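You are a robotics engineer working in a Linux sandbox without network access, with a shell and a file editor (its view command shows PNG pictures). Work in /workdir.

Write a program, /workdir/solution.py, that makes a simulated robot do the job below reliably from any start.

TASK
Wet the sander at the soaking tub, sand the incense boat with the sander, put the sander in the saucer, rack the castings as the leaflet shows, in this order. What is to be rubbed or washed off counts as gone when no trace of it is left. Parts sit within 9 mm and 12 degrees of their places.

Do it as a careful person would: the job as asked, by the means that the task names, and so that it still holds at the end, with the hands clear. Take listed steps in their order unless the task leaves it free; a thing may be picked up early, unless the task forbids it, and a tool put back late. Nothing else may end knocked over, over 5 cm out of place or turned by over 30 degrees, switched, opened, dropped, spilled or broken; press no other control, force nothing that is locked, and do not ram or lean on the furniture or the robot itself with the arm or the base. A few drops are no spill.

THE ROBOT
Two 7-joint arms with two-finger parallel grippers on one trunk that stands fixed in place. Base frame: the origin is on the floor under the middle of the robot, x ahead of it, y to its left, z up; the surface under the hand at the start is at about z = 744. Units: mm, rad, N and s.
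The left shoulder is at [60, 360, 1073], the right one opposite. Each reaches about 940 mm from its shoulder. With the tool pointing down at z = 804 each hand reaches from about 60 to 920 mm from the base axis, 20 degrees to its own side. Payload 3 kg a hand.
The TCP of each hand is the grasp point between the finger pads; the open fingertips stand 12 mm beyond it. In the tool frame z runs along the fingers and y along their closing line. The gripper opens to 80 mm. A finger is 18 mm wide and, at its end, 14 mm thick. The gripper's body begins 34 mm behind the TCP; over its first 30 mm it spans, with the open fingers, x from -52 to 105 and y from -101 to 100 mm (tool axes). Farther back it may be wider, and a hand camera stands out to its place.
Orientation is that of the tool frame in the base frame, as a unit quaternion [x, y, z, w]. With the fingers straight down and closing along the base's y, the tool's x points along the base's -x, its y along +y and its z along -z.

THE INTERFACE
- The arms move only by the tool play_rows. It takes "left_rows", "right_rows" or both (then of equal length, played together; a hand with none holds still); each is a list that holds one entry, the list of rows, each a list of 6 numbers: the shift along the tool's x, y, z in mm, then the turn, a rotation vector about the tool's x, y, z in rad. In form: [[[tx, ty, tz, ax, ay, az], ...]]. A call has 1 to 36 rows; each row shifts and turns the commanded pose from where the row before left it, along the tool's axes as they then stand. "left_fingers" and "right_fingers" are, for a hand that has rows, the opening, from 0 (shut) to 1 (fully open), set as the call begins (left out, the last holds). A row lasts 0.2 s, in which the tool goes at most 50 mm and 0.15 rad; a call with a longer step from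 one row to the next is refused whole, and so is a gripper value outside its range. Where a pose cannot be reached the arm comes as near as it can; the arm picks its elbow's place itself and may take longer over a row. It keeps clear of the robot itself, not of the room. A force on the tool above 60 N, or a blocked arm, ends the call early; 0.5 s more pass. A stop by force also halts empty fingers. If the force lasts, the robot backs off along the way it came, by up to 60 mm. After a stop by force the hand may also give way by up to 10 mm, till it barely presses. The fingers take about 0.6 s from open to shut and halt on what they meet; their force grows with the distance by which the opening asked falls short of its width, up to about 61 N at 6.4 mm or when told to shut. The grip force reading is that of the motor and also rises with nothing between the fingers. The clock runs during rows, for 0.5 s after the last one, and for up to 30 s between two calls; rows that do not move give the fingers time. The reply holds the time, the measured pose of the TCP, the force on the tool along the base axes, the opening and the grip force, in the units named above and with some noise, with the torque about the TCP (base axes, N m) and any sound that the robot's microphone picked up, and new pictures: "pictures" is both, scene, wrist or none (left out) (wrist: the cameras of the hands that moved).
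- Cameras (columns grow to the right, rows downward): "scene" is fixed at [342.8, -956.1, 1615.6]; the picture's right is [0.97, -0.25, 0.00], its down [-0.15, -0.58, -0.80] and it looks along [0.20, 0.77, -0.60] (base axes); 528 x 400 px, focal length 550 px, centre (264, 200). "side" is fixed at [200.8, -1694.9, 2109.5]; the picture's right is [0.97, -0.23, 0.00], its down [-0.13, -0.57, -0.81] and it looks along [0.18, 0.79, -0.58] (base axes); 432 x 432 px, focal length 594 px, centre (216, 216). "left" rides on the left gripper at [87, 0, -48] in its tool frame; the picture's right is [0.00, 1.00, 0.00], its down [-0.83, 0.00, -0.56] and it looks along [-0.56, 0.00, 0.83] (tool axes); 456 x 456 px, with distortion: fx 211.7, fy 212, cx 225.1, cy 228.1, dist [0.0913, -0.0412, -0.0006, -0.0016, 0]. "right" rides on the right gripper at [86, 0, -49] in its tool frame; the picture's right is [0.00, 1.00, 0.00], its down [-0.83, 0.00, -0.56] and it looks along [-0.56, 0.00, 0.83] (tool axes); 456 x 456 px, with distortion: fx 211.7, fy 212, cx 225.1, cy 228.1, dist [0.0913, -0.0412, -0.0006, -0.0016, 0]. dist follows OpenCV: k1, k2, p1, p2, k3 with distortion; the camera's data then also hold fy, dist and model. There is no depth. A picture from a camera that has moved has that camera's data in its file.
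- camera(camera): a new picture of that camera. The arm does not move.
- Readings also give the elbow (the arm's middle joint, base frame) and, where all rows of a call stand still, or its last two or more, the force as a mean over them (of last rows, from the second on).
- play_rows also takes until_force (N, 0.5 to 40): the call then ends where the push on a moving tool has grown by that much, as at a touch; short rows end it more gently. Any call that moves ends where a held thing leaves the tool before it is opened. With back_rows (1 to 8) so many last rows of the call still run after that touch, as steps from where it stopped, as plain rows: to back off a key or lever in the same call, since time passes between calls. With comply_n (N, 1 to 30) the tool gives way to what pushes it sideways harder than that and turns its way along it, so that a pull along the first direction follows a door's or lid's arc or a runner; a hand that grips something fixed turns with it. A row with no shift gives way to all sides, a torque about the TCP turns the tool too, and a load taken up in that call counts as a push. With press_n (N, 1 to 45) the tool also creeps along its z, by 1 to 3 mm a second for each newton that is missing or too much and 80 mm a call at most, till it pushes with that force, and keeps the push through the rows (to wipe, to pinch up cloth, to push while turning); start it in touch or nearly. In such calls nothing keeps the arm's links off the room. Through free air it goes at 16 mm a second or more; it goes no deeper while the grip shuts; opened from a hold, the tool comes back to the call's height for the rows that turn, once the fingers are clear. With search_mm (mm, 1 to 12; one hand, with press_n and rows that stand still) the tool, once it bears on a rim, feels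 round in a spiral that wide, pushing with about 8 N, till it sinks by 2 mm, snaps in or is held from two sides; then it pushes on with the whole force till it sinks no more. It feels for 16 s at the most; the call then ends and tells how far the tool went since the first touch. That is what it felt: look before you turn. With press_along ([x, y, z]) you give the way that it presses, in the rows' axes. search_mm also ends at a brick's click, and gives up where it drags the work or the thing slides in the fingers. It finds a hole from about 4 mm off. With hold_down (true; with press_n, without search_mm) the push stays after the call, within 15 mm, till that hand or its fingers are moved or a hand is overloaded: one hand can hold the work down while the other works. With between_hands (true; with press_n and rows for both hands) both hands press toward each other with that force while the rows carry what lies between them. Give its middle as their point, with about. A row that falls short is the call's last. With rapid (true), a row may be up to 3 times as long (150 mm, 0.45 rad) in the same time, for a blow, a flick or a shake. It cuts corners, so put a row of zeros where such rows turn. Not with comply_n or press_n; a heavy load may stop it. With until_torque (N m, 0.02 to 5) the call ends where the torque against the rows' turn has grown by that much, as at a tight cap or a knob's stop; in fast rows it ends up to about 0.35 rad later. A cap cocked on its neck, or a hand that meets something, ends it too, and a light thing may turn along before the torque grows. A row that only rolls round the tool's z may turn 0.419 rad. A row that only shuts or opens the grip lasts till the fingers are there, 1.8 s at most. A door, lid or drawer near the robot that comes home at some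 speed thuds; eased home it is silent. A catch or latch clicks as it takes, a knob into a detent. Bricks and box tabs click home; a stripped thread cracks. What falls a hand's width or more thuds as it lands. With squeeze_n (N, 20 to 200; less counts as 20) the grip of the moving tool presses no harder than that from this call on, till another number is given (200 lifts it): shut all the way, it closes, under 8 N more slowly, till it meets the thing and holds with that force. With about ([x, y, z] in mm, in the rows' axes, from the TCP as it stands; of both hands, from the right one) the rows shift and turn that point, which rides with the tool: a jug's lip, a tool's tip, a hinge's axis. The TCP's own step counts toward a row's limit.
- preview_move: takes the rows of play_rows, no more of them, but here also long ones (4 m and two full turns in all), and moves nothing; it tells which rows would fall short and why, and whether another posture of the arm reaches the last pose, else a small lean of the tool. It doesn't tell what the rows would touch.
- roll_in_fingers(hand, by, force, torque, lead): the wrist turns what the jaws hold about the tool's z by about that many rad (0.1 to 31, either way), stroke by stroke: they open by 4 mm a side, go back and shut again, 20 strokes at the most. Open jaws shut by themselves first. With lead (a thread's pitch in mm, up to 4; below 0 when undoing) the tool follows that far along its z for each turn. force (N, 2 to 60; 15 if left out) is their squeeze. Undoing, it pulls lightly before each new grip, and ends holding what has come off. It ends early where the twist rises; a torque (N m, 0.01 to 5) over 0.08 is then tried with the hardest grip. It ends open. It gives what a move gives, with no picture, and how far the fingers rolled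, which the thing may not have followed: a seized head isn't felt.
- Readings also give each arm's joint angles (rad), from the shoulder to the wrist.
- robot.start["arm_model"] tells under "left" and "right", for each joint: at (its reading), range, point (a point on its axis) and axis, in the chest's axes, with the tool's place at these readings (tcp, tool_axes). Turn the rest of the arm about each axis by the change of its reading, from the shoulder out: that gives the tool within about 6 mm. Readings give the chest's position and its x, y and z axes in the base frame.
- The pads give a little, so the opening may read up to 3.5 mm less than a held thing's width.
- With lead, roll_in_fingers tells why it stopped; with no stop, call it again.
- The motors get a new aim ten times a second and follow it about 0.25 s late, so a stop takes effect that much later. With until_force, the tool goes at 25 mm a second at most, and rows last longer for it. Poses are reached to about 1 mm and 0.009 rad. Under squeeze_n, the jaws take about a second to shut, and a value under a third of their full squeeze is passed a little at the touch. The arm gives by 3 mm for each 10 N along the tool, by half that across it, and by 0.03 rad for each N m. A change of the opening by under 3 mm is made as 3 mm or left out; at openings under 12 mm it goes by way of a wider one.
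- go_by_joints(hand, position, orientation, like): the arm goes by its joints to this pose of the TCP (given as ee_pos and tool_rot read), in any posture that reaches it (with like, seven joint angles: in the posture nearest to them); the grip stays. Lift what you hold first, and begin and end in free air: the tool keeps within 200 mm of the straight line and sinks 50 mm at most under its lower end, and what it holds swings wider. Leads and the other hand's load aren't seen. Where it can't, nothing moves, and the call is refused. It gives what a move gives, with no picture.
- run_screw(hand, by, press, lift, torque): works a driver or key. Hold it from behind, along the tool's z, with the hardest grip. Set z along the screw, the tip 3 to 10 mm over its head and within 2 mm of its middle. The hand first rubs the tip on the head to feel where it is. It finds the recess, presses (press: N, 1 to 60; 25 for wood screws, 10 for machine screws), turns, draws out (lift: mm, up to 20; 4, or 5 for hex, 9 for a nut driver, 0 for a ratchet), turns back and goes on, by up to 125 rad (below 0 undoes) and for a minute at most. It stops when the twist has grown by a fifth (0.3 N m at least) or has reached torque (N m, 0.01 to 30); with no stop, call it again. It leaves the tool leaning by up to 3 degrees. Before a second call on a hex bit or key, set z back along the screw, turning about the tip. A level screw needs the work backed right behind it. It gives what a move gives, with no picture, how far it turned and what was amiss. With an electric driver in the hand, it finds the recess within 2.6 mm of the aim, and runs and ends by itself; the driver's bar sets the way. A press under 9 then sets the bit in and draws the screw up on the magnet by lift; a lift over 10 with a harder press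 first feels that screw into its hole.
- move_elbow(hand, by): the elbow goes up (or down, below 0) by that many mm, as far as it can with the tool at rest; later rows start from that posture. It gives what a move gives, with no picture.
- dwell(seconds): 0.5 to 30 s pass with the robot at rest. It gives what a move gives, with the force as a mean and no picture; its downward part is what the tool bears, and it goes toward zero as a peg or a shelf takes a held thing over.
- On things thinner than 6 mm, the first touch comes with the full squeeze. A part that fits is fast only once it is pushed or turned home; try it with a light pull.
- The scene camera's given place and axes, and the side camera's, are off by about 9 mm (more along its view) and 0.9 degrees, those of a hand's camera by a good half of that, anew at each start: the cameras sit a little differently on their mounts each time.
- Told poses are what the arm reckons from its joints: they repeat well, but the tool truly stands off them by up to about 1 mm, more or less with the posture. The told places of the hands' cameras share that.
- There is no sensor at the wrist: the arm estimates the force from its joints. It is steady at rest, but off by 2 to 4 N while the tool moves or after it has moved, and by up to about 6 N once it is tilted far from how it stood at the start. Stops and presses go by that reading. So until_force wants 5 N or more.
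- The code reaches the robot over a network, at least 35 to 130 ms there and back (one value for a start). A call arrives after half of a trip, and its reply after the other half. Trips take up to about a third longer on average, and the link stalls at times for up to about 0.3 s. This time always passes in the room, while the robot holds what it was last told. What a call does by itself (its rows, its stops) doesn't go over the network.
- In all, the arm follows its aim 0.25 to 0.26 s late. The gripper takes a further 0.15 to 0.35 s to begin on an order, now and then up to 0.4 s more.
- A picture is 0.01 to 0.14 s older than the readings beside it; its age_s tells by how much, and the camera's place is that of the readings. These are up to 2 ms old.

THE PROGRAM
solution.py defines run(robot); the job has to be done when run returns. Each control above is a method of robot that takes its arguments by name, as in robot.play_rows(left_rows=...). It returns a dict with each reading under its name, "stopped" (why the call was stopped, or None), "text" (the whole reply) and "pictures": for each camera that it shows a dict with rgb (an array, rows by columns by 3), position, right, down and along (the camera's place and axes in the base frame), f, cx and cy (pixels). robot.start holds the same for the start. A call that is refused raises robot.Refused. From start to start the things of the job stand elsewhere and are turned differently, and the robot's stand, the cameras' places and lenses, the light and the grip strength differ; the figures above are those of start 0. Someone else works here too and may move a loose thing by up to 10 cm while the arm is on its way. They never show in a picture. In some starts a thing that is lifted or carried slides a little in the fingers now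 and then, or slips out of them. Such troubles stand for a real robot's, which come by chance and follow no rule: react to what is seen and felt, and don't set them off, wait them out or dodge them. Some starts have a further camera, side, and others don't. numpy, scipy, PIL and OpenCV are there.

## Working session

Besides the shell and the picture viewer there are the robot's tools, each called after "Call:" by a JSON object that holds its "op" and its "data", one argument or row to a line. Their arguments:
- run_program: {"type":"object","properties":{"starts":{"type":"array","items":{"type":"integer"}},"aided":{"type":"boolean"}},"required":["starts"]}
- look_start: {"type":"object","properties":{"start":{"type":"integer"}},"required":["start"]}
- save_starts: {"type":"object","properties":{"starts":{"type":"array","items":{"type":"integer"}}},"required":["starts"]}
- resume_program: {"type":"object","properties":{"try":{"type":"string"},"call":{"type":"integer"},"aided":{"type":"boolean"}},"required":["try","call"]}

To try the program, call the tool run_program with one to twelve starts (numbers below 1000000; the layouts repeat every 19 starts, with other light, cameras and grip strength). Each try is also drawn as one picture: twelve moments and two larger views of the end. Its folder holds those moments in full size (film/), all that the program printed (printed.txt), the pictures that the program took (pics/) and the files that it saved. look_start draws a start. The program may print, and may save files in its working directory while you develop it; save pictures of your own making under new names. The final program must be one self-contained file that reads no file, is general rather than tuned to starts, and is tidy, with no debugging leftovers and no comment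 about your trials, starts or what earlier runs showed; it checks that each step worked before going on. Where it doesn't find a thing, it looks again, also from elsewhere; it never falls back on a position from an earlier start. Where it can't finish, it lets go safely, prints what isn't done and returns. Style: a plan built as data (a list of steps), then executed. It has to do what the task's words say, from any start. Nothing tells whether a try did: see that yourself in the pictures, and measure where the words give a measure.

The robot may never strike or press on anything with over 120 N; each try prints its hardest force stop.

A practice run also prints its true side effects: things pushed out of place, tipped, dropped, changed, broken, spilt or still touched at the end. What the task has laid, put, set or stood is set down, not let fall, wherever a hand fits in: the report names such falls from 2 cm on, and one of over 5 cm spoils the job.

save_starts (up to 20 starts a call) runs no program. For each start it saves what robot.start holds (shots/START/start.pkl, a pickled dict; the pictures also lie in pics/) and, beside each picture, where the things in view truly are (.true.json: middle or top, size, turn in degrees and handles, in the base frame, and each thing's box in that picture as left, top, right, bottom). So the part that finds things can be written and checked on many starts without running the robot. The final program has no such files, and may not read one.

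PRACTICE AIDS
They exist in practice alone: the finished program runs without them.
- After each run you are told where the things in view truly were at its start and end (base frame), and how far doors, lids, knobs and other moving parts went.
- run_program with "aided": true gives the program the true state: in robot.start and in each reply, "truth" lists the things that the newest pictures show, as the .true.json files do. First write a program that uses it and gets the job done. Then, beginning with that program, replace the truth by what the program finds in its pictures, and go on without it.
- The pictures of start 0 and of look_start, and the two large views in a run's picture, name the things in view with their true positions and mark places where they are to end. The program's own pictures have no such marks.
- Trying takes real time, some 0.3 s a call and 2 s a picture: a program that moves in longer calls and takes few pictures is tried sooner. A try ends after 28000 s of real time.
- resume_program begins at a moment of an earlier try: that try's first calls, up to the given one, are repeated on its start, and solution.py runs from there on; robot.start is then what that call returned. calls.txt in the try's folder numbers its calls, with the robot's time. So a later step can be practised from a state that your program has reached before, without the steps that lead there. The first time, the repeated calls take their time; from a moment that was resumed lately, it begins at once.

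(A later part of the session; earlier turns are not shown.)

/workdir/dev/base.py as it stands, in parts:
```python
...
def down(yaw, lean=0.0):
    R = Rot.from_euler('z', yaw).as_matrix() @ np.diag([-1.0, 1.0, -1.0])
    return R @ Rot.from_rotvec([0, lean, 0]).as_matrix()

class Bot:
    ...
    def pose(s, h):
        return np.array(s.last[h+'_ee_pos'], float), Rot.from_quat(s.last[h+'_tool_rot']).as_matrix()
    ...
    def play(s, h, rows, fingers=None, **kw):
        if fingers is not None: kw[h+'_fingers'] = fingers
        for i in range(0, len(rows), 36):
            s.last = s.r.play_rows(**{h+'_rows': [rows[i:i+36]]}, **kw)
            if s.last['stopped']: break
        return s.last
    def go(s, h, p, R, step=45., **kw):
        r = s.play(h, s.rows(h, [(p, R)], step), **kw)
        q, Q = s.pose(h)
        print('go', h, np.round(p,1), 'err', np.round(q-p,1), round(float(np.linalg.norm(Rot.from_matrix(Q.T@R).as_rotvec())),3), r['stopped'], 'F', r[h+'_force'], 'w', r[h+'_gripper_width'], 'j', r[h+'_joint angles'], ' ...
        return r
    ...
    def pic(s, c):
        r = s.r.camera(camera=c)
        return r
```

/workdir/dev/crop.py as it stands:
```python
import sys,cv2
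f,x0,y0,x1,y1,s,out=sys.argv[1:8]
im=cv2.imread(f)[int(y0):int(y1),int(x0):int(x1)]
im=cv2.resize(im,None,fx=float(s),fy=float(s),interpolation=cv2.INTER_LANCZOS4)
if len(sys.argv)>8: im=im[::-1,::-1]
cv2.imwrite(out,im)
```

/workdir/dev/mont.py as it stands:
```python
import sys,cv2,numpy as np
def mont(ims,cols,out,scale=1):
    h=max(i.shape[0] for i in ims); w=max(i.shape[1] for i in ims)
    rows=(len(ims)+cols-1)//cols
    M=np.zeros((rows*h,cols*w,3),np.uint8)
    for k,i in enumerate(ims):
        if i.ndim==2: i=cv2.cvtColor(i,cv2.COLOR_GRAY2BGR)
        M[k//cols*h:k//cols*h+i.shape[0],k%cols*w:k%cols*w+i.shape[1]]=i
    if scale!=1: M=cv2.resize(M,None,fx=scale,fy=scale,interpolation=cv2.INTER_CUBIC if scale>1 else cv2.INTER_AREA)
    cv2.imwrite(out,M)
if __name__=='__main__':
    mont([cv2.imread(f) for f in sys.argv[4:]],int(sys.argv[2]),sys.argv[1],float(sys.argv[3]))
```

View /workdir/view/m1.png

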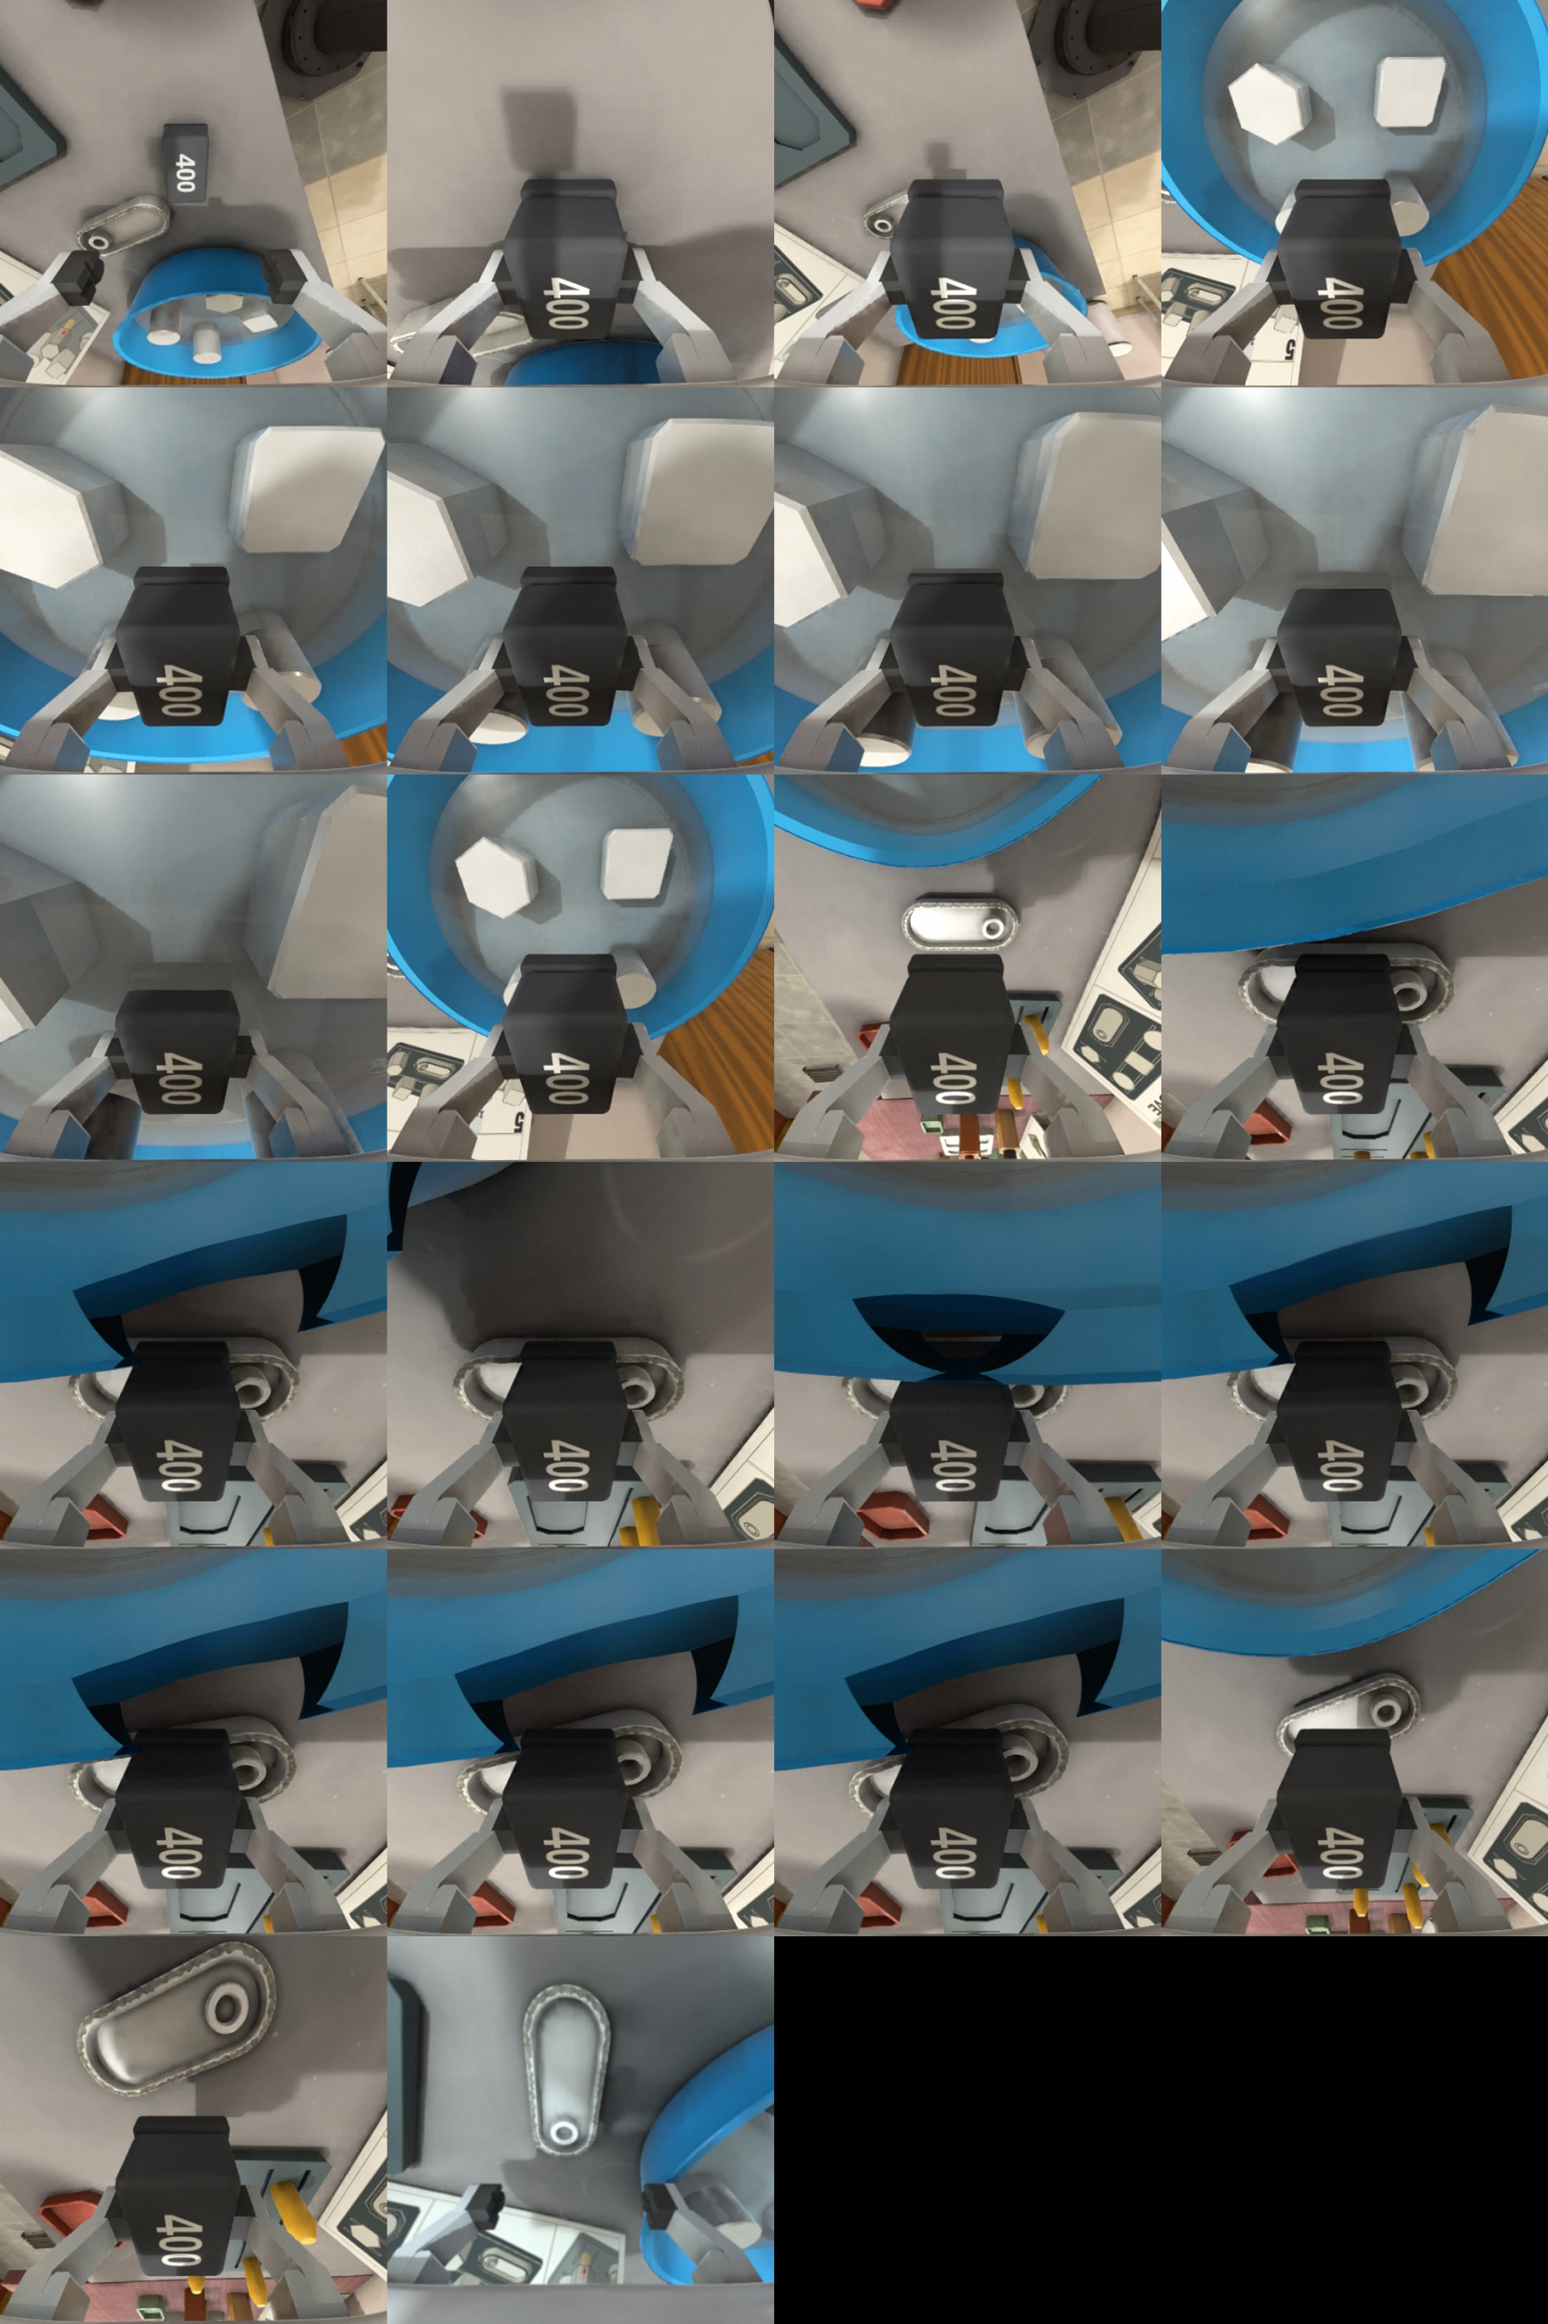

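```bash
cd /workdir; cat >> dev/base.py <<'E'
def truth(b,name,cam='side'):
    r=b.pic(cam)
    for t in r['truth']:
        if t['name']==name and 'centre' in t:
            print('   truth',name,t['centre'],t['yaw'],t['tilt']); return np.array(t['centre']),math.radians(t['yaw'])
    print('   no truth',name); return None,None
def near(a,ref,per):
    return ref+(a-ref+per/2)%per-per/2
def short(r,h):
    print('   ',r['t'],r[h+'_ee_pos'],r[h+'_force'],r[h+'_ft_torque'],r[h+'_gripper_width'],r[h+'_gripper_force'],[l[:150] for l in r['text'].split('\n') if not l.startswith(('left','right','chest','t:'))])
Z=[[0.]*6]
E
cat dev/base.py - > solution.py <<'E'
def run(robot):
    b = Bot(robot)
    c=np.array([520,0,950.])
    for hl,sl in ((15,0),(22,0),(15,15),(0,0),(0,25)):
        b.go('left',c+[0,170,56],down(-math.pi/2,-math.radians(sl)))
        b.go('right',c+[0,-30,14],down(math.pi/2,-math.radians(hl)))
        rows=b.rows('left',[(c+[0,-10,56],down(-math.pi/2,-math.radians(sl)))],step=5.05)
        r=robot.preview_move(left_rows=[rows]); print(hl,sl,len(rows),{k:v for k,v in r.items() if k!='text'}.keys(),r['text'][:700])
    b.pic('scene'); b.pic('side')
E
```

```text
(no output)
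```

Call:
{"op": "run_program", "data": {
  "starts": [19],
  "aided": true
}}

```text
start 19: the program ran to its end; ended at 14 s after 17 calls; force stops 0; side effects: none; picture: runs/004_start19/film.png
truly, at the start (base frame, mm): sander middle [524.0, 30.0, 764.0], turned 71.0 degrees; soaking tub middle [572.0, 300.0, 786.0], turned 105.0 degrees; incense boat middle [634.0, 92.0, 754.0], turned 9.0 degrees; saucer top [539.0, -162.0, 748.0], turned 110.0 degrees; peg drainer middle [733.0, -136.0, 780.0], turned -83.0 degrees; taper pot middle [644.0, 266.0, 782.0], turned 105.0 degrees; taper pot middle [606.0, 373.0, 782.0], turned 105.0 degrees; cube pot middle [499.0, 334.0, 770.0], turned 105.0 degrees; six-sided pot middle [538.0, 228.0, 775.0], turned 105.0 degrees; saucer middle [539.0, -162.0, 752.0], turned -70.0 degrees; liner flask middle [734.0, -426.0, 798.0], turned -79.0 degrees; soap pump middle [830.0, -448.0, 806.0], turned -79.0 degrees; drainer leaflet middle [914.0, 104.0, 877.0], turned -79.0 degrees
truly, at the end (base frame, mm): sander middle [524.0, 30.0, 764.0], turned 71.0 degrees; soaking tub middle [572.0, 300.0, 786.0], turned 105.0 degrees; incense boat middle [634.0, 92.0, 754.0], turned 9.0 degrees; saucer top [539.0, -162.0, 748.0], turned 110.0 degrees; peg drainer middle [733.0, -136.0, 780.0], turned -83.0 degrees; taper pot middle [644.0, 266.0, 782.0], turned 105.0 degrees; taper pot middle [606.0, 373.0, 782.0], turned 105.0 degrees; cube pot middle [499.0, 334.0, 770.0], turned 105.0 degrees; six-sided pot middle [538.0, 228.0, 775.0], turned 105.0 degrees; saucer middle [539.0, -162.0, 752.0], turned -70.0 degrees; drainer leaflet middle [914.0, 104.0, 877.0], turned -79.0 degrees
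 'left hand would fall short', 'truth', 'pictures']) left hand would fall short: row 31, 32, 33, 34, 35, 36 (row 31: the arm would meet the other arm; short by 4.0 mm and 0.0 rad; no clear posture reaches the last pose from here; it does with the tool turned by [-0.367, -0.367, 0.0] rad about the base axes)
go left [ 520.  170. 1006.] err [-0.5  0.   0. ] 0.002 None F [-0.8, 1.5, 2.1] w 79.9 j [0.234, -0.07, 0.159, 2.332, 0.01, 0.878, -1.187] t 6.9
go right [520. -30. 964.] err [-0.2  0.1 -0.4] 0.009 None F [-0.5, 0.8, 0.7] w 79.9 j [0.211, 0.136, 0.367, 2.269, 0.518, 0.595, -1.414] t 7.7
22 0 36 dict_keys(['stopped', 'left hand would fall short', 'truth', 'pictures']) left hand would fall short: row 33, 36 (row 33: the arm would meet the other arm; short by 4.0 mm and 0.0 rad; no clear posture reaches the last pose from here; it does with the tool turned by [0.0, 0.524, 0.0] rad about the base axes)
go left [ 520.  170. 1006.] err [ 0.8 -0.1  0.1] 0.006 None F [-0.6, 0.7, 1.5] w 79.9 j [0.234, -0.096, 0.098, 2.386, 0.36, 0.799, -1.48] t 8.7
go right [520. -30. 964.] err [ 0.3 -0.2 -0.2] 0.006 None F [-0.2, 0.4, 0.5] w 79.9 j [0.26, 0.143, 0.33, 2.238, 0.286, 0.641, -1.203] t 9.5
15 15 36 dict_keys(['stopped', 'every row is in reach', 'truth', 'pictures']) every row is in reach
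go left [ 520.  170. 1006.] err [-0.4  1.1 -0.3] 0.008 None F [0.6, -0.6, 1.3] w 79.9 j [0.232, -0.073, 0.157, 2.337, 0.017, 0.869, -1.194] t 10.6
go right [520. -30. 964.] err [-0.4 -0.1  0.1] 0.006 None F [-1.3, 1.0, 0.6] w 79.9 j [0.351, 0.192, 0.279, 2.122, -0.073, 0.841, -0.899] t 11.6
0 0 36 dict_keys(['stopped', 'left hand would fall short', 'truth', 'pictures']) left hand would fall short: row 23, 24, 25, 26, 27, 28, 29, 30, 31, 32, 33, 34, 35, 36 (row 23: the arm would meet the other arm; short by 5.0 mm and 0.0 rad; no clear posture reaches the last pose from here)
go left [ 520.  170. 1006.] err [0.4 0.  0.4] 0.005 None F [-1.4, 0.3, 1.8] w 79.9 j [0.241, -0.101, 0.052, 2.409, 0.607, 0.799, -1.696] t 13.1
go right [520. -30. 964.] err [ 0.2 -0.7  0.2] 0.005 None F [-1.5, 1.5, 1.1] w 79.9 j [0.349, 0.192, 0.279, 2.122, -0.072, 0.84, -0.902] t 13.9
0 25 36 dict_keys(['stopped', 'left hand would fall short', 'truth', 'pictures']) left hand would fall short: row 33, 34, 35, 36 (row 33: the arm would meet the other arm; short by 4.0 mm and 0.0 rad; no clear posture reaches the last pose from here; it does with the tool turned by [-0.192, -0.175, 0.07] rad about the base axes)
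```

```bash
cd /workdir; d=$(ls -d runs/* | tail -1); cut -c1-900 $d/printed.txt | head -12; python3 dev/mont.py view/m1.png 2 1.5 $(ls $d/pics/*.png | grep -v /000)
```

```text
go left [ 520.  170. 1006.] err [ 0.3 -0.4 -0.6] 0.008 None F [-1.0, 0.2, 1.2] w 79.9 j [0.234, -0.065, 0.157, 2.325, 0.019, 0.883, -1.199] t 3.0
go right [520. -30. 964.] err [ 0.1 -0.2  0.3] 0.006 None F [-0.6, 0.5, 1.5] w 79.9 j [0.262, 0.143, 0.328, 2.239, 0.286, 0.637, -1.206] t 6.0
15 0 36 dict_keys(['stopped', 'left hand would fall short', 'truth', 'pictures']) left hand would fall short: row 31, 32, 33, 34, 35, 36 (row 31: the arm would meet the other arm; short by 4.0 mm and 0.0 rad; no clear posture reaches the last pose from here; it does with the tool turned by [-0.367, -0.367, 0.0] rad about the base axes)
go left [ 520.  170. 1006.] err [-0.5  0.   0. ] 0.002 None F [-0.8, 1.5, 2.1] w 79.9 j [0.234, -0.07, 0.159, 2.332, 0.01, 0.878, -1.187] t 6.9
go right [520. -30. 964.] err [-0.2  0.1 -0.4] 0.009 None F [-0.5, 0.8, 0.7] w 79.9 j [0.211, 0.136, 0.367, 2.269, 0.518, 0.595, -1.414] t 7.7
22 0 36 dict_keys(['stopped', 'left hand would fall short', 'truth', 'pictures']) left hand would fall short: row 33, 36 (row 33: the arm would meet the other arm; short by 4.0 mm and 0.0 rad; no clear posture reaches the last pose from here; it does with the tool turned by [0.0, 0.524, 0.0] rad about the base axes)
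go left [ 520.  170. 1006.] err [ 0.8 -0.1  0.1] 0.006 None F [-0.6, 0.7, 1.5] w 79.9 j [0.234, -0.096, 0.098, 2.386, 0.36, 0.799, -1.48] t 8.7
go right [520. -30. 964.] err [ 0.3 -0.2 -0.2] 0.006 None F [-0.2, 0.4, 0.5] w 79.9 j [0.26, 0.143, 0.33, 2.238, 0.286, 0.641, -1.203] t 9.5
15 15 36 dict_keys(['stopped', 'every row is in reach', 'truth', 'pictures']) every row is in reach
go left [ 520.  170. 1006.] err [-0.4  1.1 -0.3] 0.008 None F [0.6, -0.6, 1.3] w 79.9 j [0.232, -0.073, 0.157, 2.337, 0.017, 0.869, -1.194] t 10.6
go right [520. -30. 964.] err [-0.4 -0.1  0.1] 0.006 None F [-1.3, 1.0, 0.6] w 79.9 j [0.351, 0.192, 0.279, 2.122, -0.073, 0.841, -0.899] t 11.6
0 0 36 dict_keys(['stopped', 'left hand would fall short', 'truth', 'pictures']) left hand would fall short: row 23, 24, 25, 26, 27, 28, 29, 30, 31, 32, 33, 34, 35, 36 (row 23: the arm would meet the other arm; short by 5.0 mm and 0.0 rad; no clear posture reaches the last pose from here)
```

View /workdir/view/m1.png

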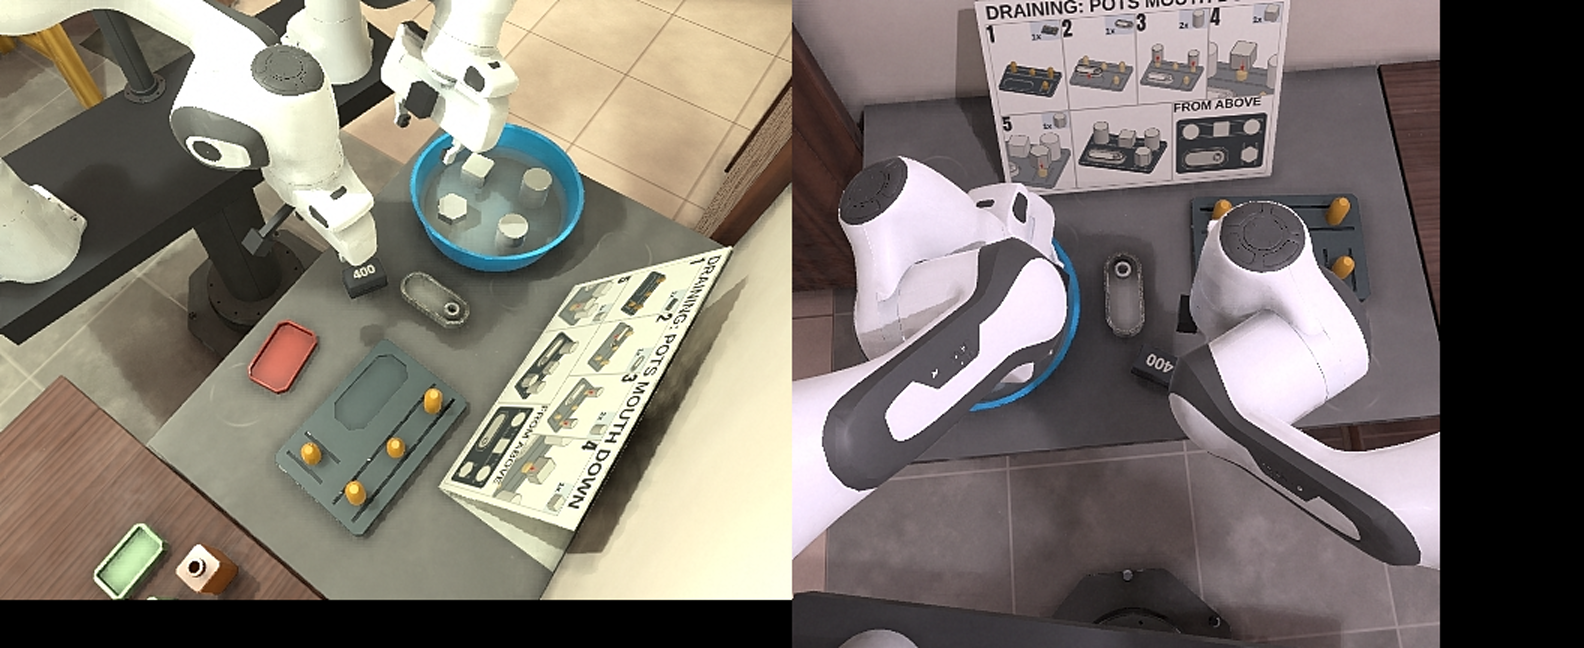

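```bash
cd /workdir; cat dev/base.py - > solution.py <<'E'
def U(a): return np.array([math.cos(a),math.sin(a),0])
def run(robot):
    b = Bot(robot); h='left'; o='right'; SL=-math.radians(8); HL=-math.radians(16)
    b.go(o,[450,-350,1050],down(0))
    c,y=truth(b,'sander','scene'); y=near(y,-1,math.pi)
    b.go(h,c+[0,0,160],down(y,SL))
    c,y=truth(b,'sander',h); y=near(y,-1,math.pi)
    b.go(h,c+[0,0,12]-8*U(y),down(y,SL),step=25)
    short(b.play(h,Z*2,fingers=0.0),h)
    b.go(h,c+[0,0,150],down(y,SL))
    t,ty=truth(b,'soaking tub'); ty=near(ty,-1.5,math.pi/2)
    t=t-8*U(ty)
    b.go(h,[t[0],t[1],914],down(ty,SL))
    b.go(h,[t[0],t[1],800],down(ty,SL),step=15,pictures='wrist'); short(robot.dwell(seconds=2),h)
    b.go(h,[t[0],t[1],914],down(ty,SL),step=20)
    c,y=truth(b,'incense boat'); y=near(y,0.5,math.pi)
    b.go(o,c-28*U(y)+[0,0,140],down(y,HL))
    c,y=truth(b,'incense boat',o); y=near(y,0.5,math.pi)
    # the tub is near: drag the boat away first
    print('boat',c,y)
    b.go(o,c-28*U(y)+[0,0,80],down(y,HL),step=20)
    short(b.go(o,c-28*U(y)+[0,0,8],down(y,HL),step=20,until_force=6,pictures='both'),o)
    truth(b,'soaking tub')
E
```

```text
(no output)
```

```bash
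cd /workdir; cat >> dev/base.py <<'E'
def U(a): return np.array([math.cos(a),math.sin(a),0])
E
cat dev/base.py - > solution.py <<'E'
def run(robot):
    b = Bot(robot); h='left'; o='right'; SL=-math.radians(8); HL=-math.radians(16); H=math.pi/2
    b.go(o,[450,-350,1050],down(0))
    c,y=truth(b,'sander','scene'); y=near(y,-1,math.pi)
    b.go(h,c+[0,0,160],down(y,SL))
    c,y=truth(b,'sander',h); y=near(y,-1,math.pi)
    b.go(h,c+[0,0,12]-8*U(y),down(y,SL),step=25)
    short(b.play(h,Z*2,fingers=0.0),h)
    b.go(h,c+[0,0,150],down(y,SL))
    t,ty=truth(b,'soaking tub'); ty=near(ty,-1.5,math.pi/2)
    t=t-8*U(ty)
    b.go(h,[t[0],t[1],914],down(ty,SL))
    b.go(h,[t[0],t[1],800],down(ty,SL),step=15,pictures='wrist'); short(robot.dwell(seconds=2),h)
    b.go(h,[t[0],t[1],914],down(ty,SL),step=20)
    c,y=truth(b,'incense boat')
    b.go(o,c-62*U(y)+[0,0,140],down(y+H),fingers=0.4)
    c,y=truth(b,'incense boat',o)
    b.go(o,c-62*U(y)+[0,0,40],down(y+H),step=20)
    short(b.go(o,c-62*U(y)+[0,0,0],down(y+H),step=20,until_force=6,pictures='wrist'),o)
    b.go(o,c-62*U(y)+[0,0,12],down(y+H),step=20)
    short(b.play(o,Z*2,fingers=0.0,pictures='wrist'),o)
    truth(b,'incense boat',o)
    b.go(o,c-62*U(y)+[0,0,22],down(y+H),step=20)
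    truth(b,'incense boat',o)
    w=np.array([600,20,c[2]])
    b.go(o,w-62*U(H)+[0,0,22],down(2*H),step=20)
    short(b.go(o,w-62*U(H)+[0,0,10],down(2*H),step=20,until_force=6),o)
    short(b.play(o,Z*2,fingers=0.4),o)
    b.go(o,w-62*U(H)+[0,0,120],down(2*H),step=20)
    b.go(o,w-28*U(H)+[0,0,120],down(H,HL),fingers=1.0)
    c,y=truth(b,'incense boat',o)
    b.go(o,c-30*U(y)+[0,0,40],down(y,HL),step=20)
    short(b.go(o,c-30*U(y)+[0,0,7],down(y,HL),step=20,until_force=6),o)
    short(b.play(o,Z*2,fingers=0.0,pictures='both'),o)
    c,y=truth(b,'incense boat',o)
    R=down(y-math.pi,SL); u=U(y); v=U(y+H)
    def look():
        b.go(h,c+40*u+[0,0,130],down(y-math.pi,0.2),pictures='wrist'); b.pic(o)
    b.go(h,c+60*u+[0,0,160],R); look()
    for k in range(3):
        for side in (1,-1):
            b.go(h,c+45*u+side*12*v+[0,0,52],R,step=25)
            short(b.go(h,c+45*u+side*12*v+[0,0,38],R,step=2,until_force=5),h)
            p,_=b.pose(h)
            rows=b.rows(h,[(p-15*u,R),(p+15*u,R)]*(5*(k+1))+[(p,R)])
            short(b.play(h,rows,press_n=8,press_along=(R.T@[0,0,-1]).tolist()),h); short(b.last,o)
            b.go(h,p+[0,0,10],R)
        look()
        truth(b,'incense boat','scene')
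E
```

```text
(no output)
```

Call:
{"op": "run_program", "data": {
  "starts": [19],
  "aided": true
}}

```text
start 19: the program ran to its end; ended at 103 s after 68 calls; force stops 0; side effects: drain boat is still touched; wet block is still touched; picture: runs/005_start19/film.png
truly, at the start (base frame, mm): sander middle [524.0, 30.0, 764.0], turned 71.0 degrees; soaking tub middle [572.0, 300.0, 786.0], turned 105.0 degrees; incense boat middle [634.0, 92.0, 754.0], turned 9.0 degrees; saucer top [539.0, -162.0, 748.0], turned 110.0 degrees; peg drainer middle [733.0, -136.0, 780.0], turned -83.0 degrees; taper pot middle [644.0, 266.0, 782.0], turned 105.0 degrees; taper pot middle [606.0, 373.0, 782.0], turned 105.0 degrees; cube pot middle [499.0, 334.0, 770.0], turned 105.0 degrees; six-sided pot middle [538.0, 228.0, 775.0], turned 105.0 degrees; saucer middle [539.0, -162.0, 752.0], turned -70.0 degrees; liner flask middle [734.0, -426.0, 798.0], turned -79.0 degrees; soap pump middle [830.0, -448.0, 806.0], turned -79.0 degrees; drainer leaflet middle [914.0, 104.0, 877.0], turned -79.0 degrees
truly, at the end (base frame, mm): sander middle [602.0, 62.0, 860.0], turned 90.0 degrees; soaking tub middle [572.0, 300.0, 786.0], turned 105.0 degrees; incense boat middle [607.0, 16.0, 755.0], turned 87.0 degrees; saucer top [539.0, -162.0, 748.0], turned 110.0 degrees; peg drainer middle [738.0, -143.0, 780.0], turned -82.0 degrees; taper pot middle [644.0, 266.0, 782.0], turned 105.0 degrees; taper pot middle [606.0, 373.0, 782.0], turned 105.0 degrees; cube pot middle [499.0, 334.0, 770.0], turned 105.0 degrees; six-sided pot middle [538.0, 228.0, 775.0], turned 105.0 degrees; saucer middle [539.0, -162.0, 752.0], turned -70.0 degrees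; drainer leaflet middle [914.0, 104.0, 877.0], turned -79.0 degrees; liner flask middle [734.0, -426.0, 798.0], turned -79.0 degrees
3] err [-0.9 -0.6 -1.8] 0.008 None F [0.3, 0.3, 0.1] w 40.0 j [-0.058, 0.67, 0.543, 1.951, -0.377, 0.572, -0.873] t 80.9
go left [600.  59. 884.] err [  3.6   1.4 -19.9] 0.109 None F [1.2, 4.7, -0.6] w 40.0 j [0.077, 0.571, 0.476, 1.892, -0.454, 0.829, -0.754] t 82.1
   truth incense boat [604.0, 17.0, 754.0] 88.0 0
go left [588.  64. 806.] err [ 2.7 -2.5  8.2] 0.012 None F [1.4, 0.8, 15.8] w 40.0 j [-0.059, 0.644, 0.541, 2.032, -0.384, 0.504, -0.862] t 83.5
go left [588.  64. 792.] err [ 1.5 -2.9 22.4] 0.005 stopped in row 1 (left hand): the force on the tool changed by as much as was asked; the commanded pose now lies on the row's line, as far along as the tool got F [-0.6, 0.3, 5.0] w 40.0 j [-0.058, 0.644, 0.543, 2.03, -0.38, 0.515, -0.862] t 84.2
    84.2 [589.5, 61.1, 814.4] [-0.6, 0.3, 5.0] [0.01, 0.01, 0.08] 40.0 48.2 ["stopped in row 1 (left hand): the force on the tool changed by as much as was asked; the commanded pose now lies on the row's line, as far along as th"]
    91.0 [589.3, 62.5, 813.7] [-0.7, 2.5, 5.2] [-0.15, -0.08, 0.04] 40.0 47.9 []
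    91.0 [602.8, -12.7, 774.8] [0.8, 1.9, 1.4] [-0.46, -0.12, -0.11] 54.0 48.1 []
go left [589.5  61.1 824.4] err [ 0.3 -0.2 -2.4] 0.004 None F [-1.1, 1.0, 0.6] w 40.0 j [-0.054, 0.623, 0.543, 2.033, -0.356, 0.529, -0.876] t 91.8
go left [612.  64. 806.] err [-1.7 -2.6  7. ] 0.022 None F [-10.5, -0.4, 15.8] w 40.0 j [-0.058, 0.688, 0.538, 1.951, -0.353, 0.559, -0.92] t 92.8
go left [612.  64. 792.] err [-1.5 -2.1 21.1] 0.011 stopped in row 1 (left hand): the force on the tool changed by as much as was asked; the commanded pose now lies on the row's line, as far along as the tool got F [-4.1, 0.4, 2.2] w 40.0 j [-0.051, 0.684, 0.531, 1.953, -0.358, 0.557, -0.906] t 93.6
    93.6 [610.5, 61.9, 813.1] [-4.1, 0.4, 2.2] [-0.08, 0.03, -0.04] 40.0 48.0 ["stopped in row 1 (left hand): the force on the tool changed by as much as was asked; the commanded pose now lies on the row's line, as far along as th"]
    100.4 [612.5, 63.8, 812.7] [-2.1, 3.5, 7.1] [-0.29, -0.01, -0.01] 40.0 48.0 []
    100.4 [605.6, -14.2, 774.5] [-1.2, -1.8, -0.9] [0.12, -0.24, -0.01] 54.0 48.1 []
go left [610.5  61.9 823.1] err [-1.4 -1.3 -3.3] 0.007 None F [-0.9, 1.9, -0.6] w 40.0 j [-0.028, 0.658, 0.513, 1.963, -0.351, 0.557, -0.89] t 101.2
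go left [600.  59. 884.] err [  2.1   1.  -10.6] 0.058 None F [0.2, -0.1, 1.1] w 40.0 j [0.133, 0.552, 0.435, 1.871, -0.449, 0.888, -0.747] t 102.4
   truth incense boat [607.0, 16.0, 755.0] 87.0 0
```

```bash
cd /workdir; d=$(ls -d runs/* | tail -1); sed 's/ j \[.*\] t/ t/; s/stopped in row \([0-9]*\)[^F]*/STOP\1 /' $d/printed.txt | cut -c1-160 | head -60; ls $d/pics/*.png | grep -v /000 | xargs -n1 basename | xargs; python3 dev/mont.py view/m1.png 6 0.6 $(ls $d/pics/*.png | grep -v /000 | grep -v side)
```

```text
go right [ 450 -350 1050] err [ 0.3  0.6 -0.2] 0.004 None F [-0.9, 1.3, 0.1] w 79.9 t 2.7
   truth sander [524.0, 30.0, 764.0] 71.0 0
go left [524.  30. 924.] err [-1.1 -0.4  0.2] 0.008 None F [0.2, 2.1, 0.7] w 79.9 t 6.2
   truth sander [524.0, 30.0, 764.0] 71.0 0
go left [526.6  37.6 776. ] err [ 0.1 -0.6  0. ] 0.004 None F [-0.8, 1.0, 3.1] w 79.9 t 8.1
    10.0 [526.3, 36.9, 775.6] [-0.5, 1.2, 2.4] [0.02, -0.02, -0.05] 40.0 47.9 []
go left [524.  30. 914.] err [-0.1  1.5  0.1] 0.003 None F [-1.0, 0.4, -0.1] w 40.0 t 11.4
   truth soaking tub [572.0, 300.0, 786.0] 105.0 0
go left [569.9 307.7 914. ] err [ 0.2 -0.9  0.6] 0.01 None F [-1.6, -1.5, 1.9] w 40.0 t 13.5
go left [569.9 307.7 800. ] err [-0.4 -1.2 -0.4] 0.007 None F [0.3, 0.4, 3.0] w 40.0 t 15.7
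    18.3 [569.5, 306.6, 799.9] [0.3, 0.4, 2.9] [0.02, -0.08, 0.13] 40.0 47.9 []
go left [569.9 307.7 914. ] err [0.8 0.8 0.6] 0.006 None F [0.5, 0.7, -0.1] w 40.0 t 20.1
   truth incense boat [634.0, 92.0, 754.0] 9.0 0
go right [572.8  82.3 894. ] err [ 1.8 -0.5  0.4] 0.006 None F [-0.5, -0.1, 0.3] w 31.8 t 23.4
   truth incense boat [634.0, 92.0, 754.0] 9.0 0
go right [572.8  82.3 794. ] err [-0.8 -0.2  0. ] 0.004 None F [-1.0, 0.6, 0.6] w 31.8 t 26.0
go right [572.8  82.3 754. ] err [ 0.4 -0.2 10.6] 0.004 STOP3 F [-1.4, 0.1, 0.9] w 31.8 t 28.2
    28.2 [573.2, 82.1, 764.6] [-1.4, 0.1, 0.9] [-0.04, -0.4, 0.0] 31.8 0.0 ["STOP3 
go right [572.8  82.3 766. ] err [-1.4 -0.2 -0.4] 0.006 None F [-2.0, -0.2, -0.5] w 31.8 t 29.1
    30.4 [571.5, 82.2, 765.7] [-1.8, -0.5, -0.2] [0.18, -0.44, 0.12] 6.3 48.1 []
   truth incense boat [632.0, 92.0, 754.0] 9.0 0
go right [572.8  82.3 776. ] err [ 0.4 -0.   0.1] 0.003 None F [-0.4, 0.3, -0.7] w 6.3 t 31.3
   truth incense boat [634.0, 92.0, 765.0] 9.0 0
go right [600. -42. 776.] err [-0.6  0.1  0.4] 0.01 None F [-2.8, 1.1, -0.4] w 6.3 t 34.2
go right [600. -42. 764.] err [ 0.2 -0.1  1.6] 0.005 STOP1 F [-1.1, 0.6, 1.9] w 6.3 t 35.7
    35.7 [600.2, -42.1, 765.6] [-1.1, 0.6, 1.9] [-0.04, -0.08, 0.04] 6.3 47.9 ["STOP1 
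    37.1 [600.2, -42.1, 765.6] [-0.7, 0.5, 1.3] [-0.06, -0.13, 0.03] 32.2 0.1 []
go right [600. -42. 874.] err [ 0.   0.3 -0.2] 0.005 None F [-1.2, 0.7, 0.6] w 32.2 t 38.9
go right [600.  -8. 874.] err [ 0.4 -0.3  0.4] 0.007 None F [-1.5, 1.1, 0.6] w 79.9 t 41.9
   truth incense boat [600.0, 19.0, 754.0] 90.0 0
go right [600. -11. 794.] err [-0.5  0.6  0.3] 0.007 None F [-1.4, 1.7, 1.7] w 79.9 t 43.6
go right [600. -11. 761.] err [-0.2 -0.3 16.8] 0.006 STOP2 F [-1.3, 0.1, 1.4] w 79.9 t 45.2
    45.2 [599.8, -11.3, 777.8] [-1.3, 0.1, 1.4] [-0.17, -0.24, -0.03] 79.9 0.1 ["STOP2 
    47.3 [599.7, -11.3, 778.0] [-0.3, 0.4, 0.8] [0.02, -0.21, 0.0] 54.0 47.5 []
   truth incense boat [600.0, 19.0, 754.0] 90.0 0
go left [600.  79. 914.] err [ 0.3 -0.4 -0.8] 0.005 None F [-1.6, 1.3, 1.6] w 40.0 t 49.2
go left [600.  59. 884.] err [-0.1  0.5  0.9] 0.007 None F [0.0, 0.0, 2.3] w 40.0 t 50.9
go left [588.  64. 806.] err [ 1.  -2.7  9. ] 0.033 None F [0.6, -0.6, 20.0] w 40.0 t 52.4
go left [588.  64. 792.] err [ 1.1 -2.9 22.9] 0.039 STOP3 F [0.6, -0.8, 2.3] w 40.0 t 53.6
    53.6 [589.1, 61.1, 814.9] [0.6, -0.8, 2.3] [0.07, 0.02, 0.12] 40.0 47.4 ["STOP3 
    56.7 [589.7, 63.6, 804.4] [0.3, 5.6, 2.7] [-0.29, 0.09, -0.05] 40.0 47.9 []
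    56.7 [601.1, -13.6, 777.2] [-0.8, -3.7, 1.8] [0.34, -0.33, 0.34] 54.0 48.3 []
go left [589.1  61.1 824.9] err [-0.4 -1.6 -1.7] 0.014 None F [-1.7, 3.1, -1.9] w 40.0 t 57.5
go left [612.  64. 806.] err [ 0.  -3.4  9.1] 0.031 None F [-10.1, 0.0, 17.2] w 40.0 t 58.5
go left [612.  64. 792.] err [ 0.5 -3.8 22.7] 0.04 STOP3 F [-0.7, 1.3, 2.4] w 40.0 t 59.6
    59.6 [612.5, 60.2, 814.7] [-0.7, 1.3, 2.4] [-0.04, -0.1, 0.09] 40.0 48.4 ["STOP3 
    62.7 [612.8, 63.3, 804.0] [-2.0, 9.0, 3.3] [-0.57, -0.02, -0.06] 40.0 48.1 []
    62.7 [602.5, -14.3, 776.9] [-1.4, -5.1, 3.3] [0.37, -0.28, -0.11] 54.0 48.3 []
go left [612.5  60.2 824.7] err [-0.7 -2.4 -1.9] 0.014 None F [2.2, 3.0, -2.8] w 40.0 t 63.7
go left [600.  59. 884.] err [ 1.   0.  -2.9] 0.037 None F [0.5, 0.0, 1.1] w 40.0 t 64.9
   truth incense boat [601.0, 19.0, 754.0] 89.0 0
go left [588.  64. 806.] err [ 1.9 -2.7  8.2] 0.027 None F [-2.1, 0.7, 18.2] w 40.0 t 66.5
go left [588.  64. 792.] err [ 1.5 -2.4 22.5] 0.016 STOP2 F [0.0, 2.3, 5.6] w 40.0 t 67.5
    67.5 [589.5, 61.6, 814.5] [0.0, 2.3, 5.6] [-0.18, 0.01, -0.02] 40.0 47.3 ["STOP2 
    72.3 [589.8, 64.8, 814.0] [-0.7, 5.7, 9.3] [-0.32, 0.09, -0.04] 40.0 48.4 []
    72.3 [601.5, -13.1, 775.9] [-1.8, -3.1, 1.1] [-0.06, -0.66, -0.09] 54.0 47.9 []
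go left [589.5  61.6 824.5] err [-1.  -1.9 -2.2] 0.007 None F [-1.2, 0.2, 1.9] w 40.0 t 73.1
go left [612.  64. 806.] err [-0.5 -2.4  7.4] 0.029 None F [-12.3, 1.3, 18.3] w 40.0 t 74.1
go left [612.  64. 792.] err [ 0.2 -3.1 21.3] 0.034 STOP2 F [-2.0, 0.0, 3.8] w 40.0 t 75.2
    75.2 [612.2, 60.9, 813.3] [-2.0, 0.0, 3.8] [-0.02, -0.12, 0.13] 40.0 47.9 ["STOP2 
002_scene.png 004_left.png 009_side.png 012_left.png 016_side.png 018_right.png 021_right.png 023_right.png 024_right.png 027_right.png 034_right.png 038_right.png 038_scene.png 039_right.png 041_left.png 042_right.png 054_left.png 055_right.png 056_scene.png 067_left.png 068_right.png 069_scene.png 080_left.png 081_right.png 082_scene.png
```

View /workdir/view/m1.png

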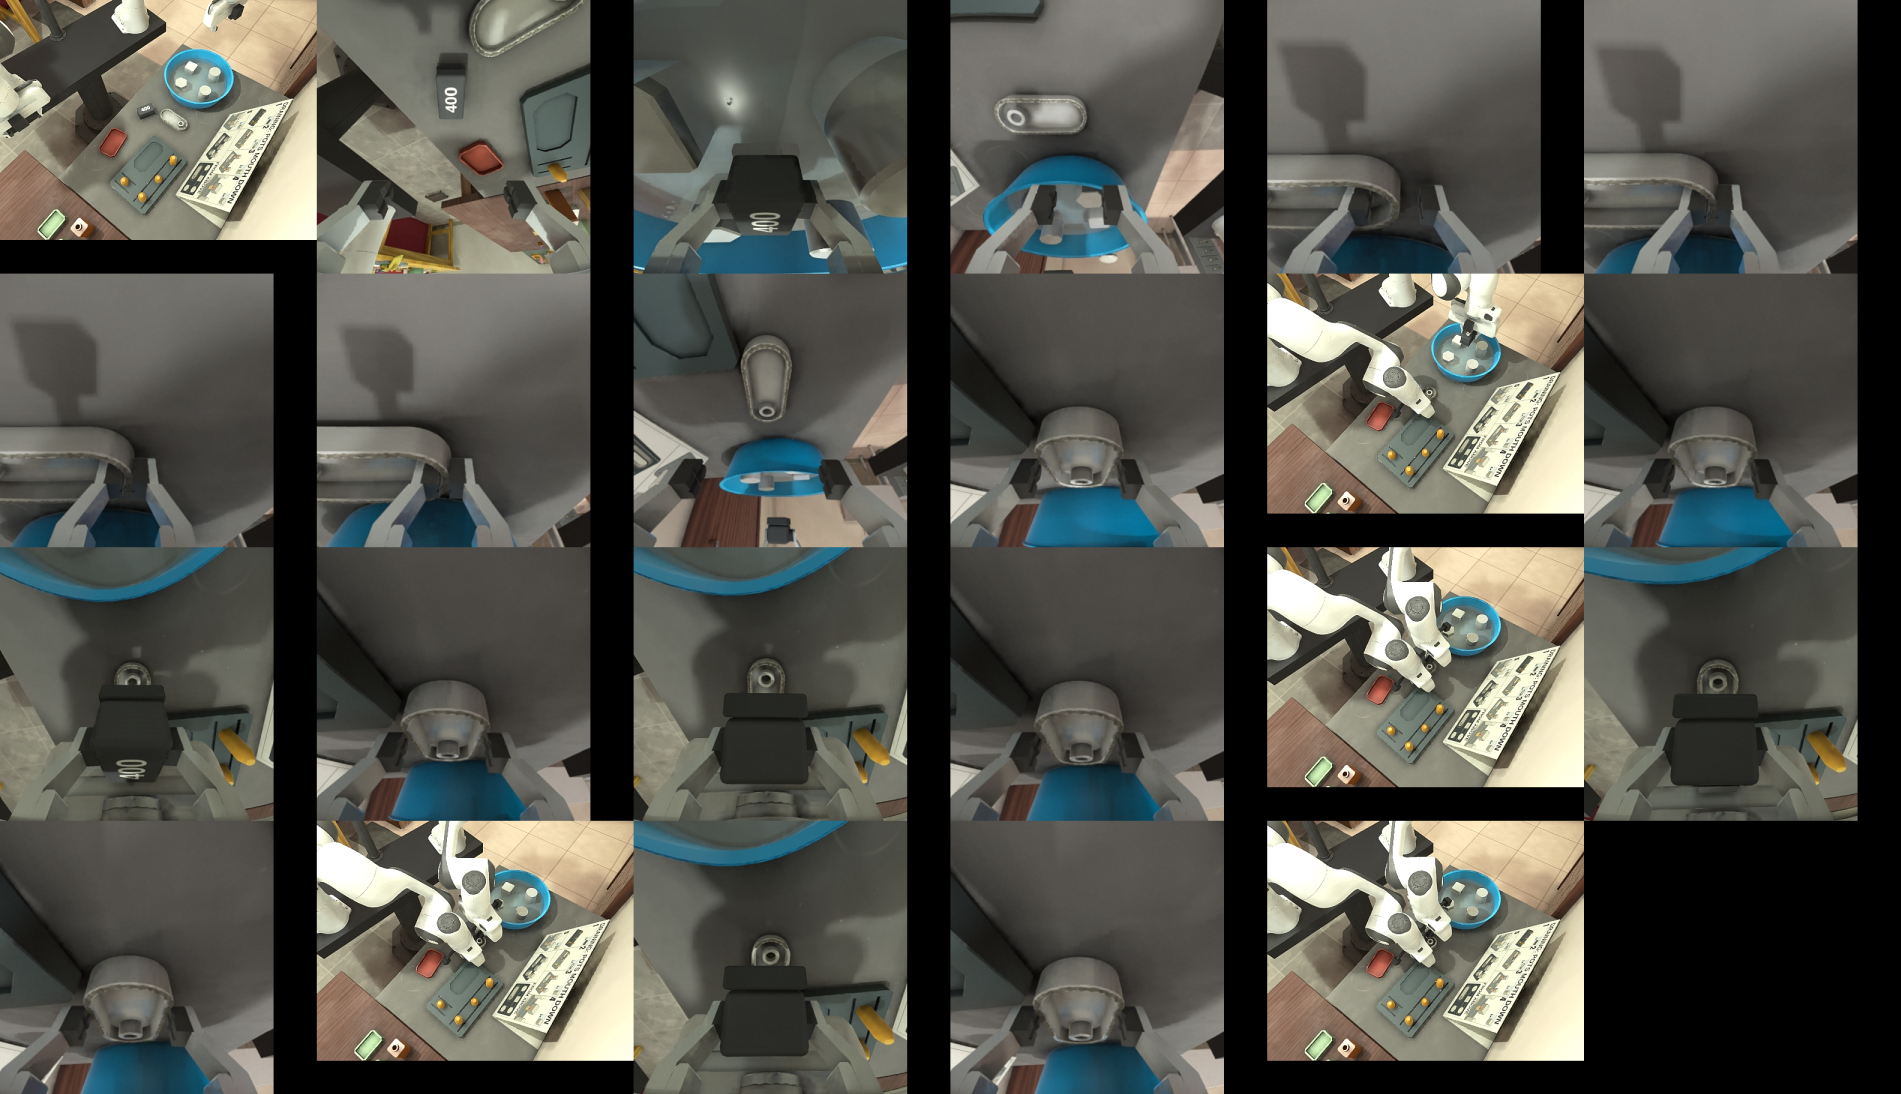

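```bash
cd /workdir; d=$(ls -d runs/* | tail -1); ls $d/film | xargs; python3 dev/crop.py $d/pics/056_scene.png 190 30 400 270 3 view/a.png;  python3 dev/crop.py $d/film/06*.png 190 30 400 270 3 view/b.png; python3 dev/mont.py view/m1.png 2 1 view/a.png view/b.png; python3 - <<'E'
import sys; sys.path.insert(0,'dev')
from mont import *
d='runs/005_start19/pics/'
mont([cv2.imread(d+f) for f in ('012_left.png','041_left.png','054_left.png')],3,'view/m2.png',1.1)
E
```

```text
00_0s.png 01_8s.png 02_20s.png 03_26s.png 04_37s.png 05_47s.png 06_57s.png 07_65s.png 08_80s.png 09_82s.png 10_100s.png 11_103s.png
```

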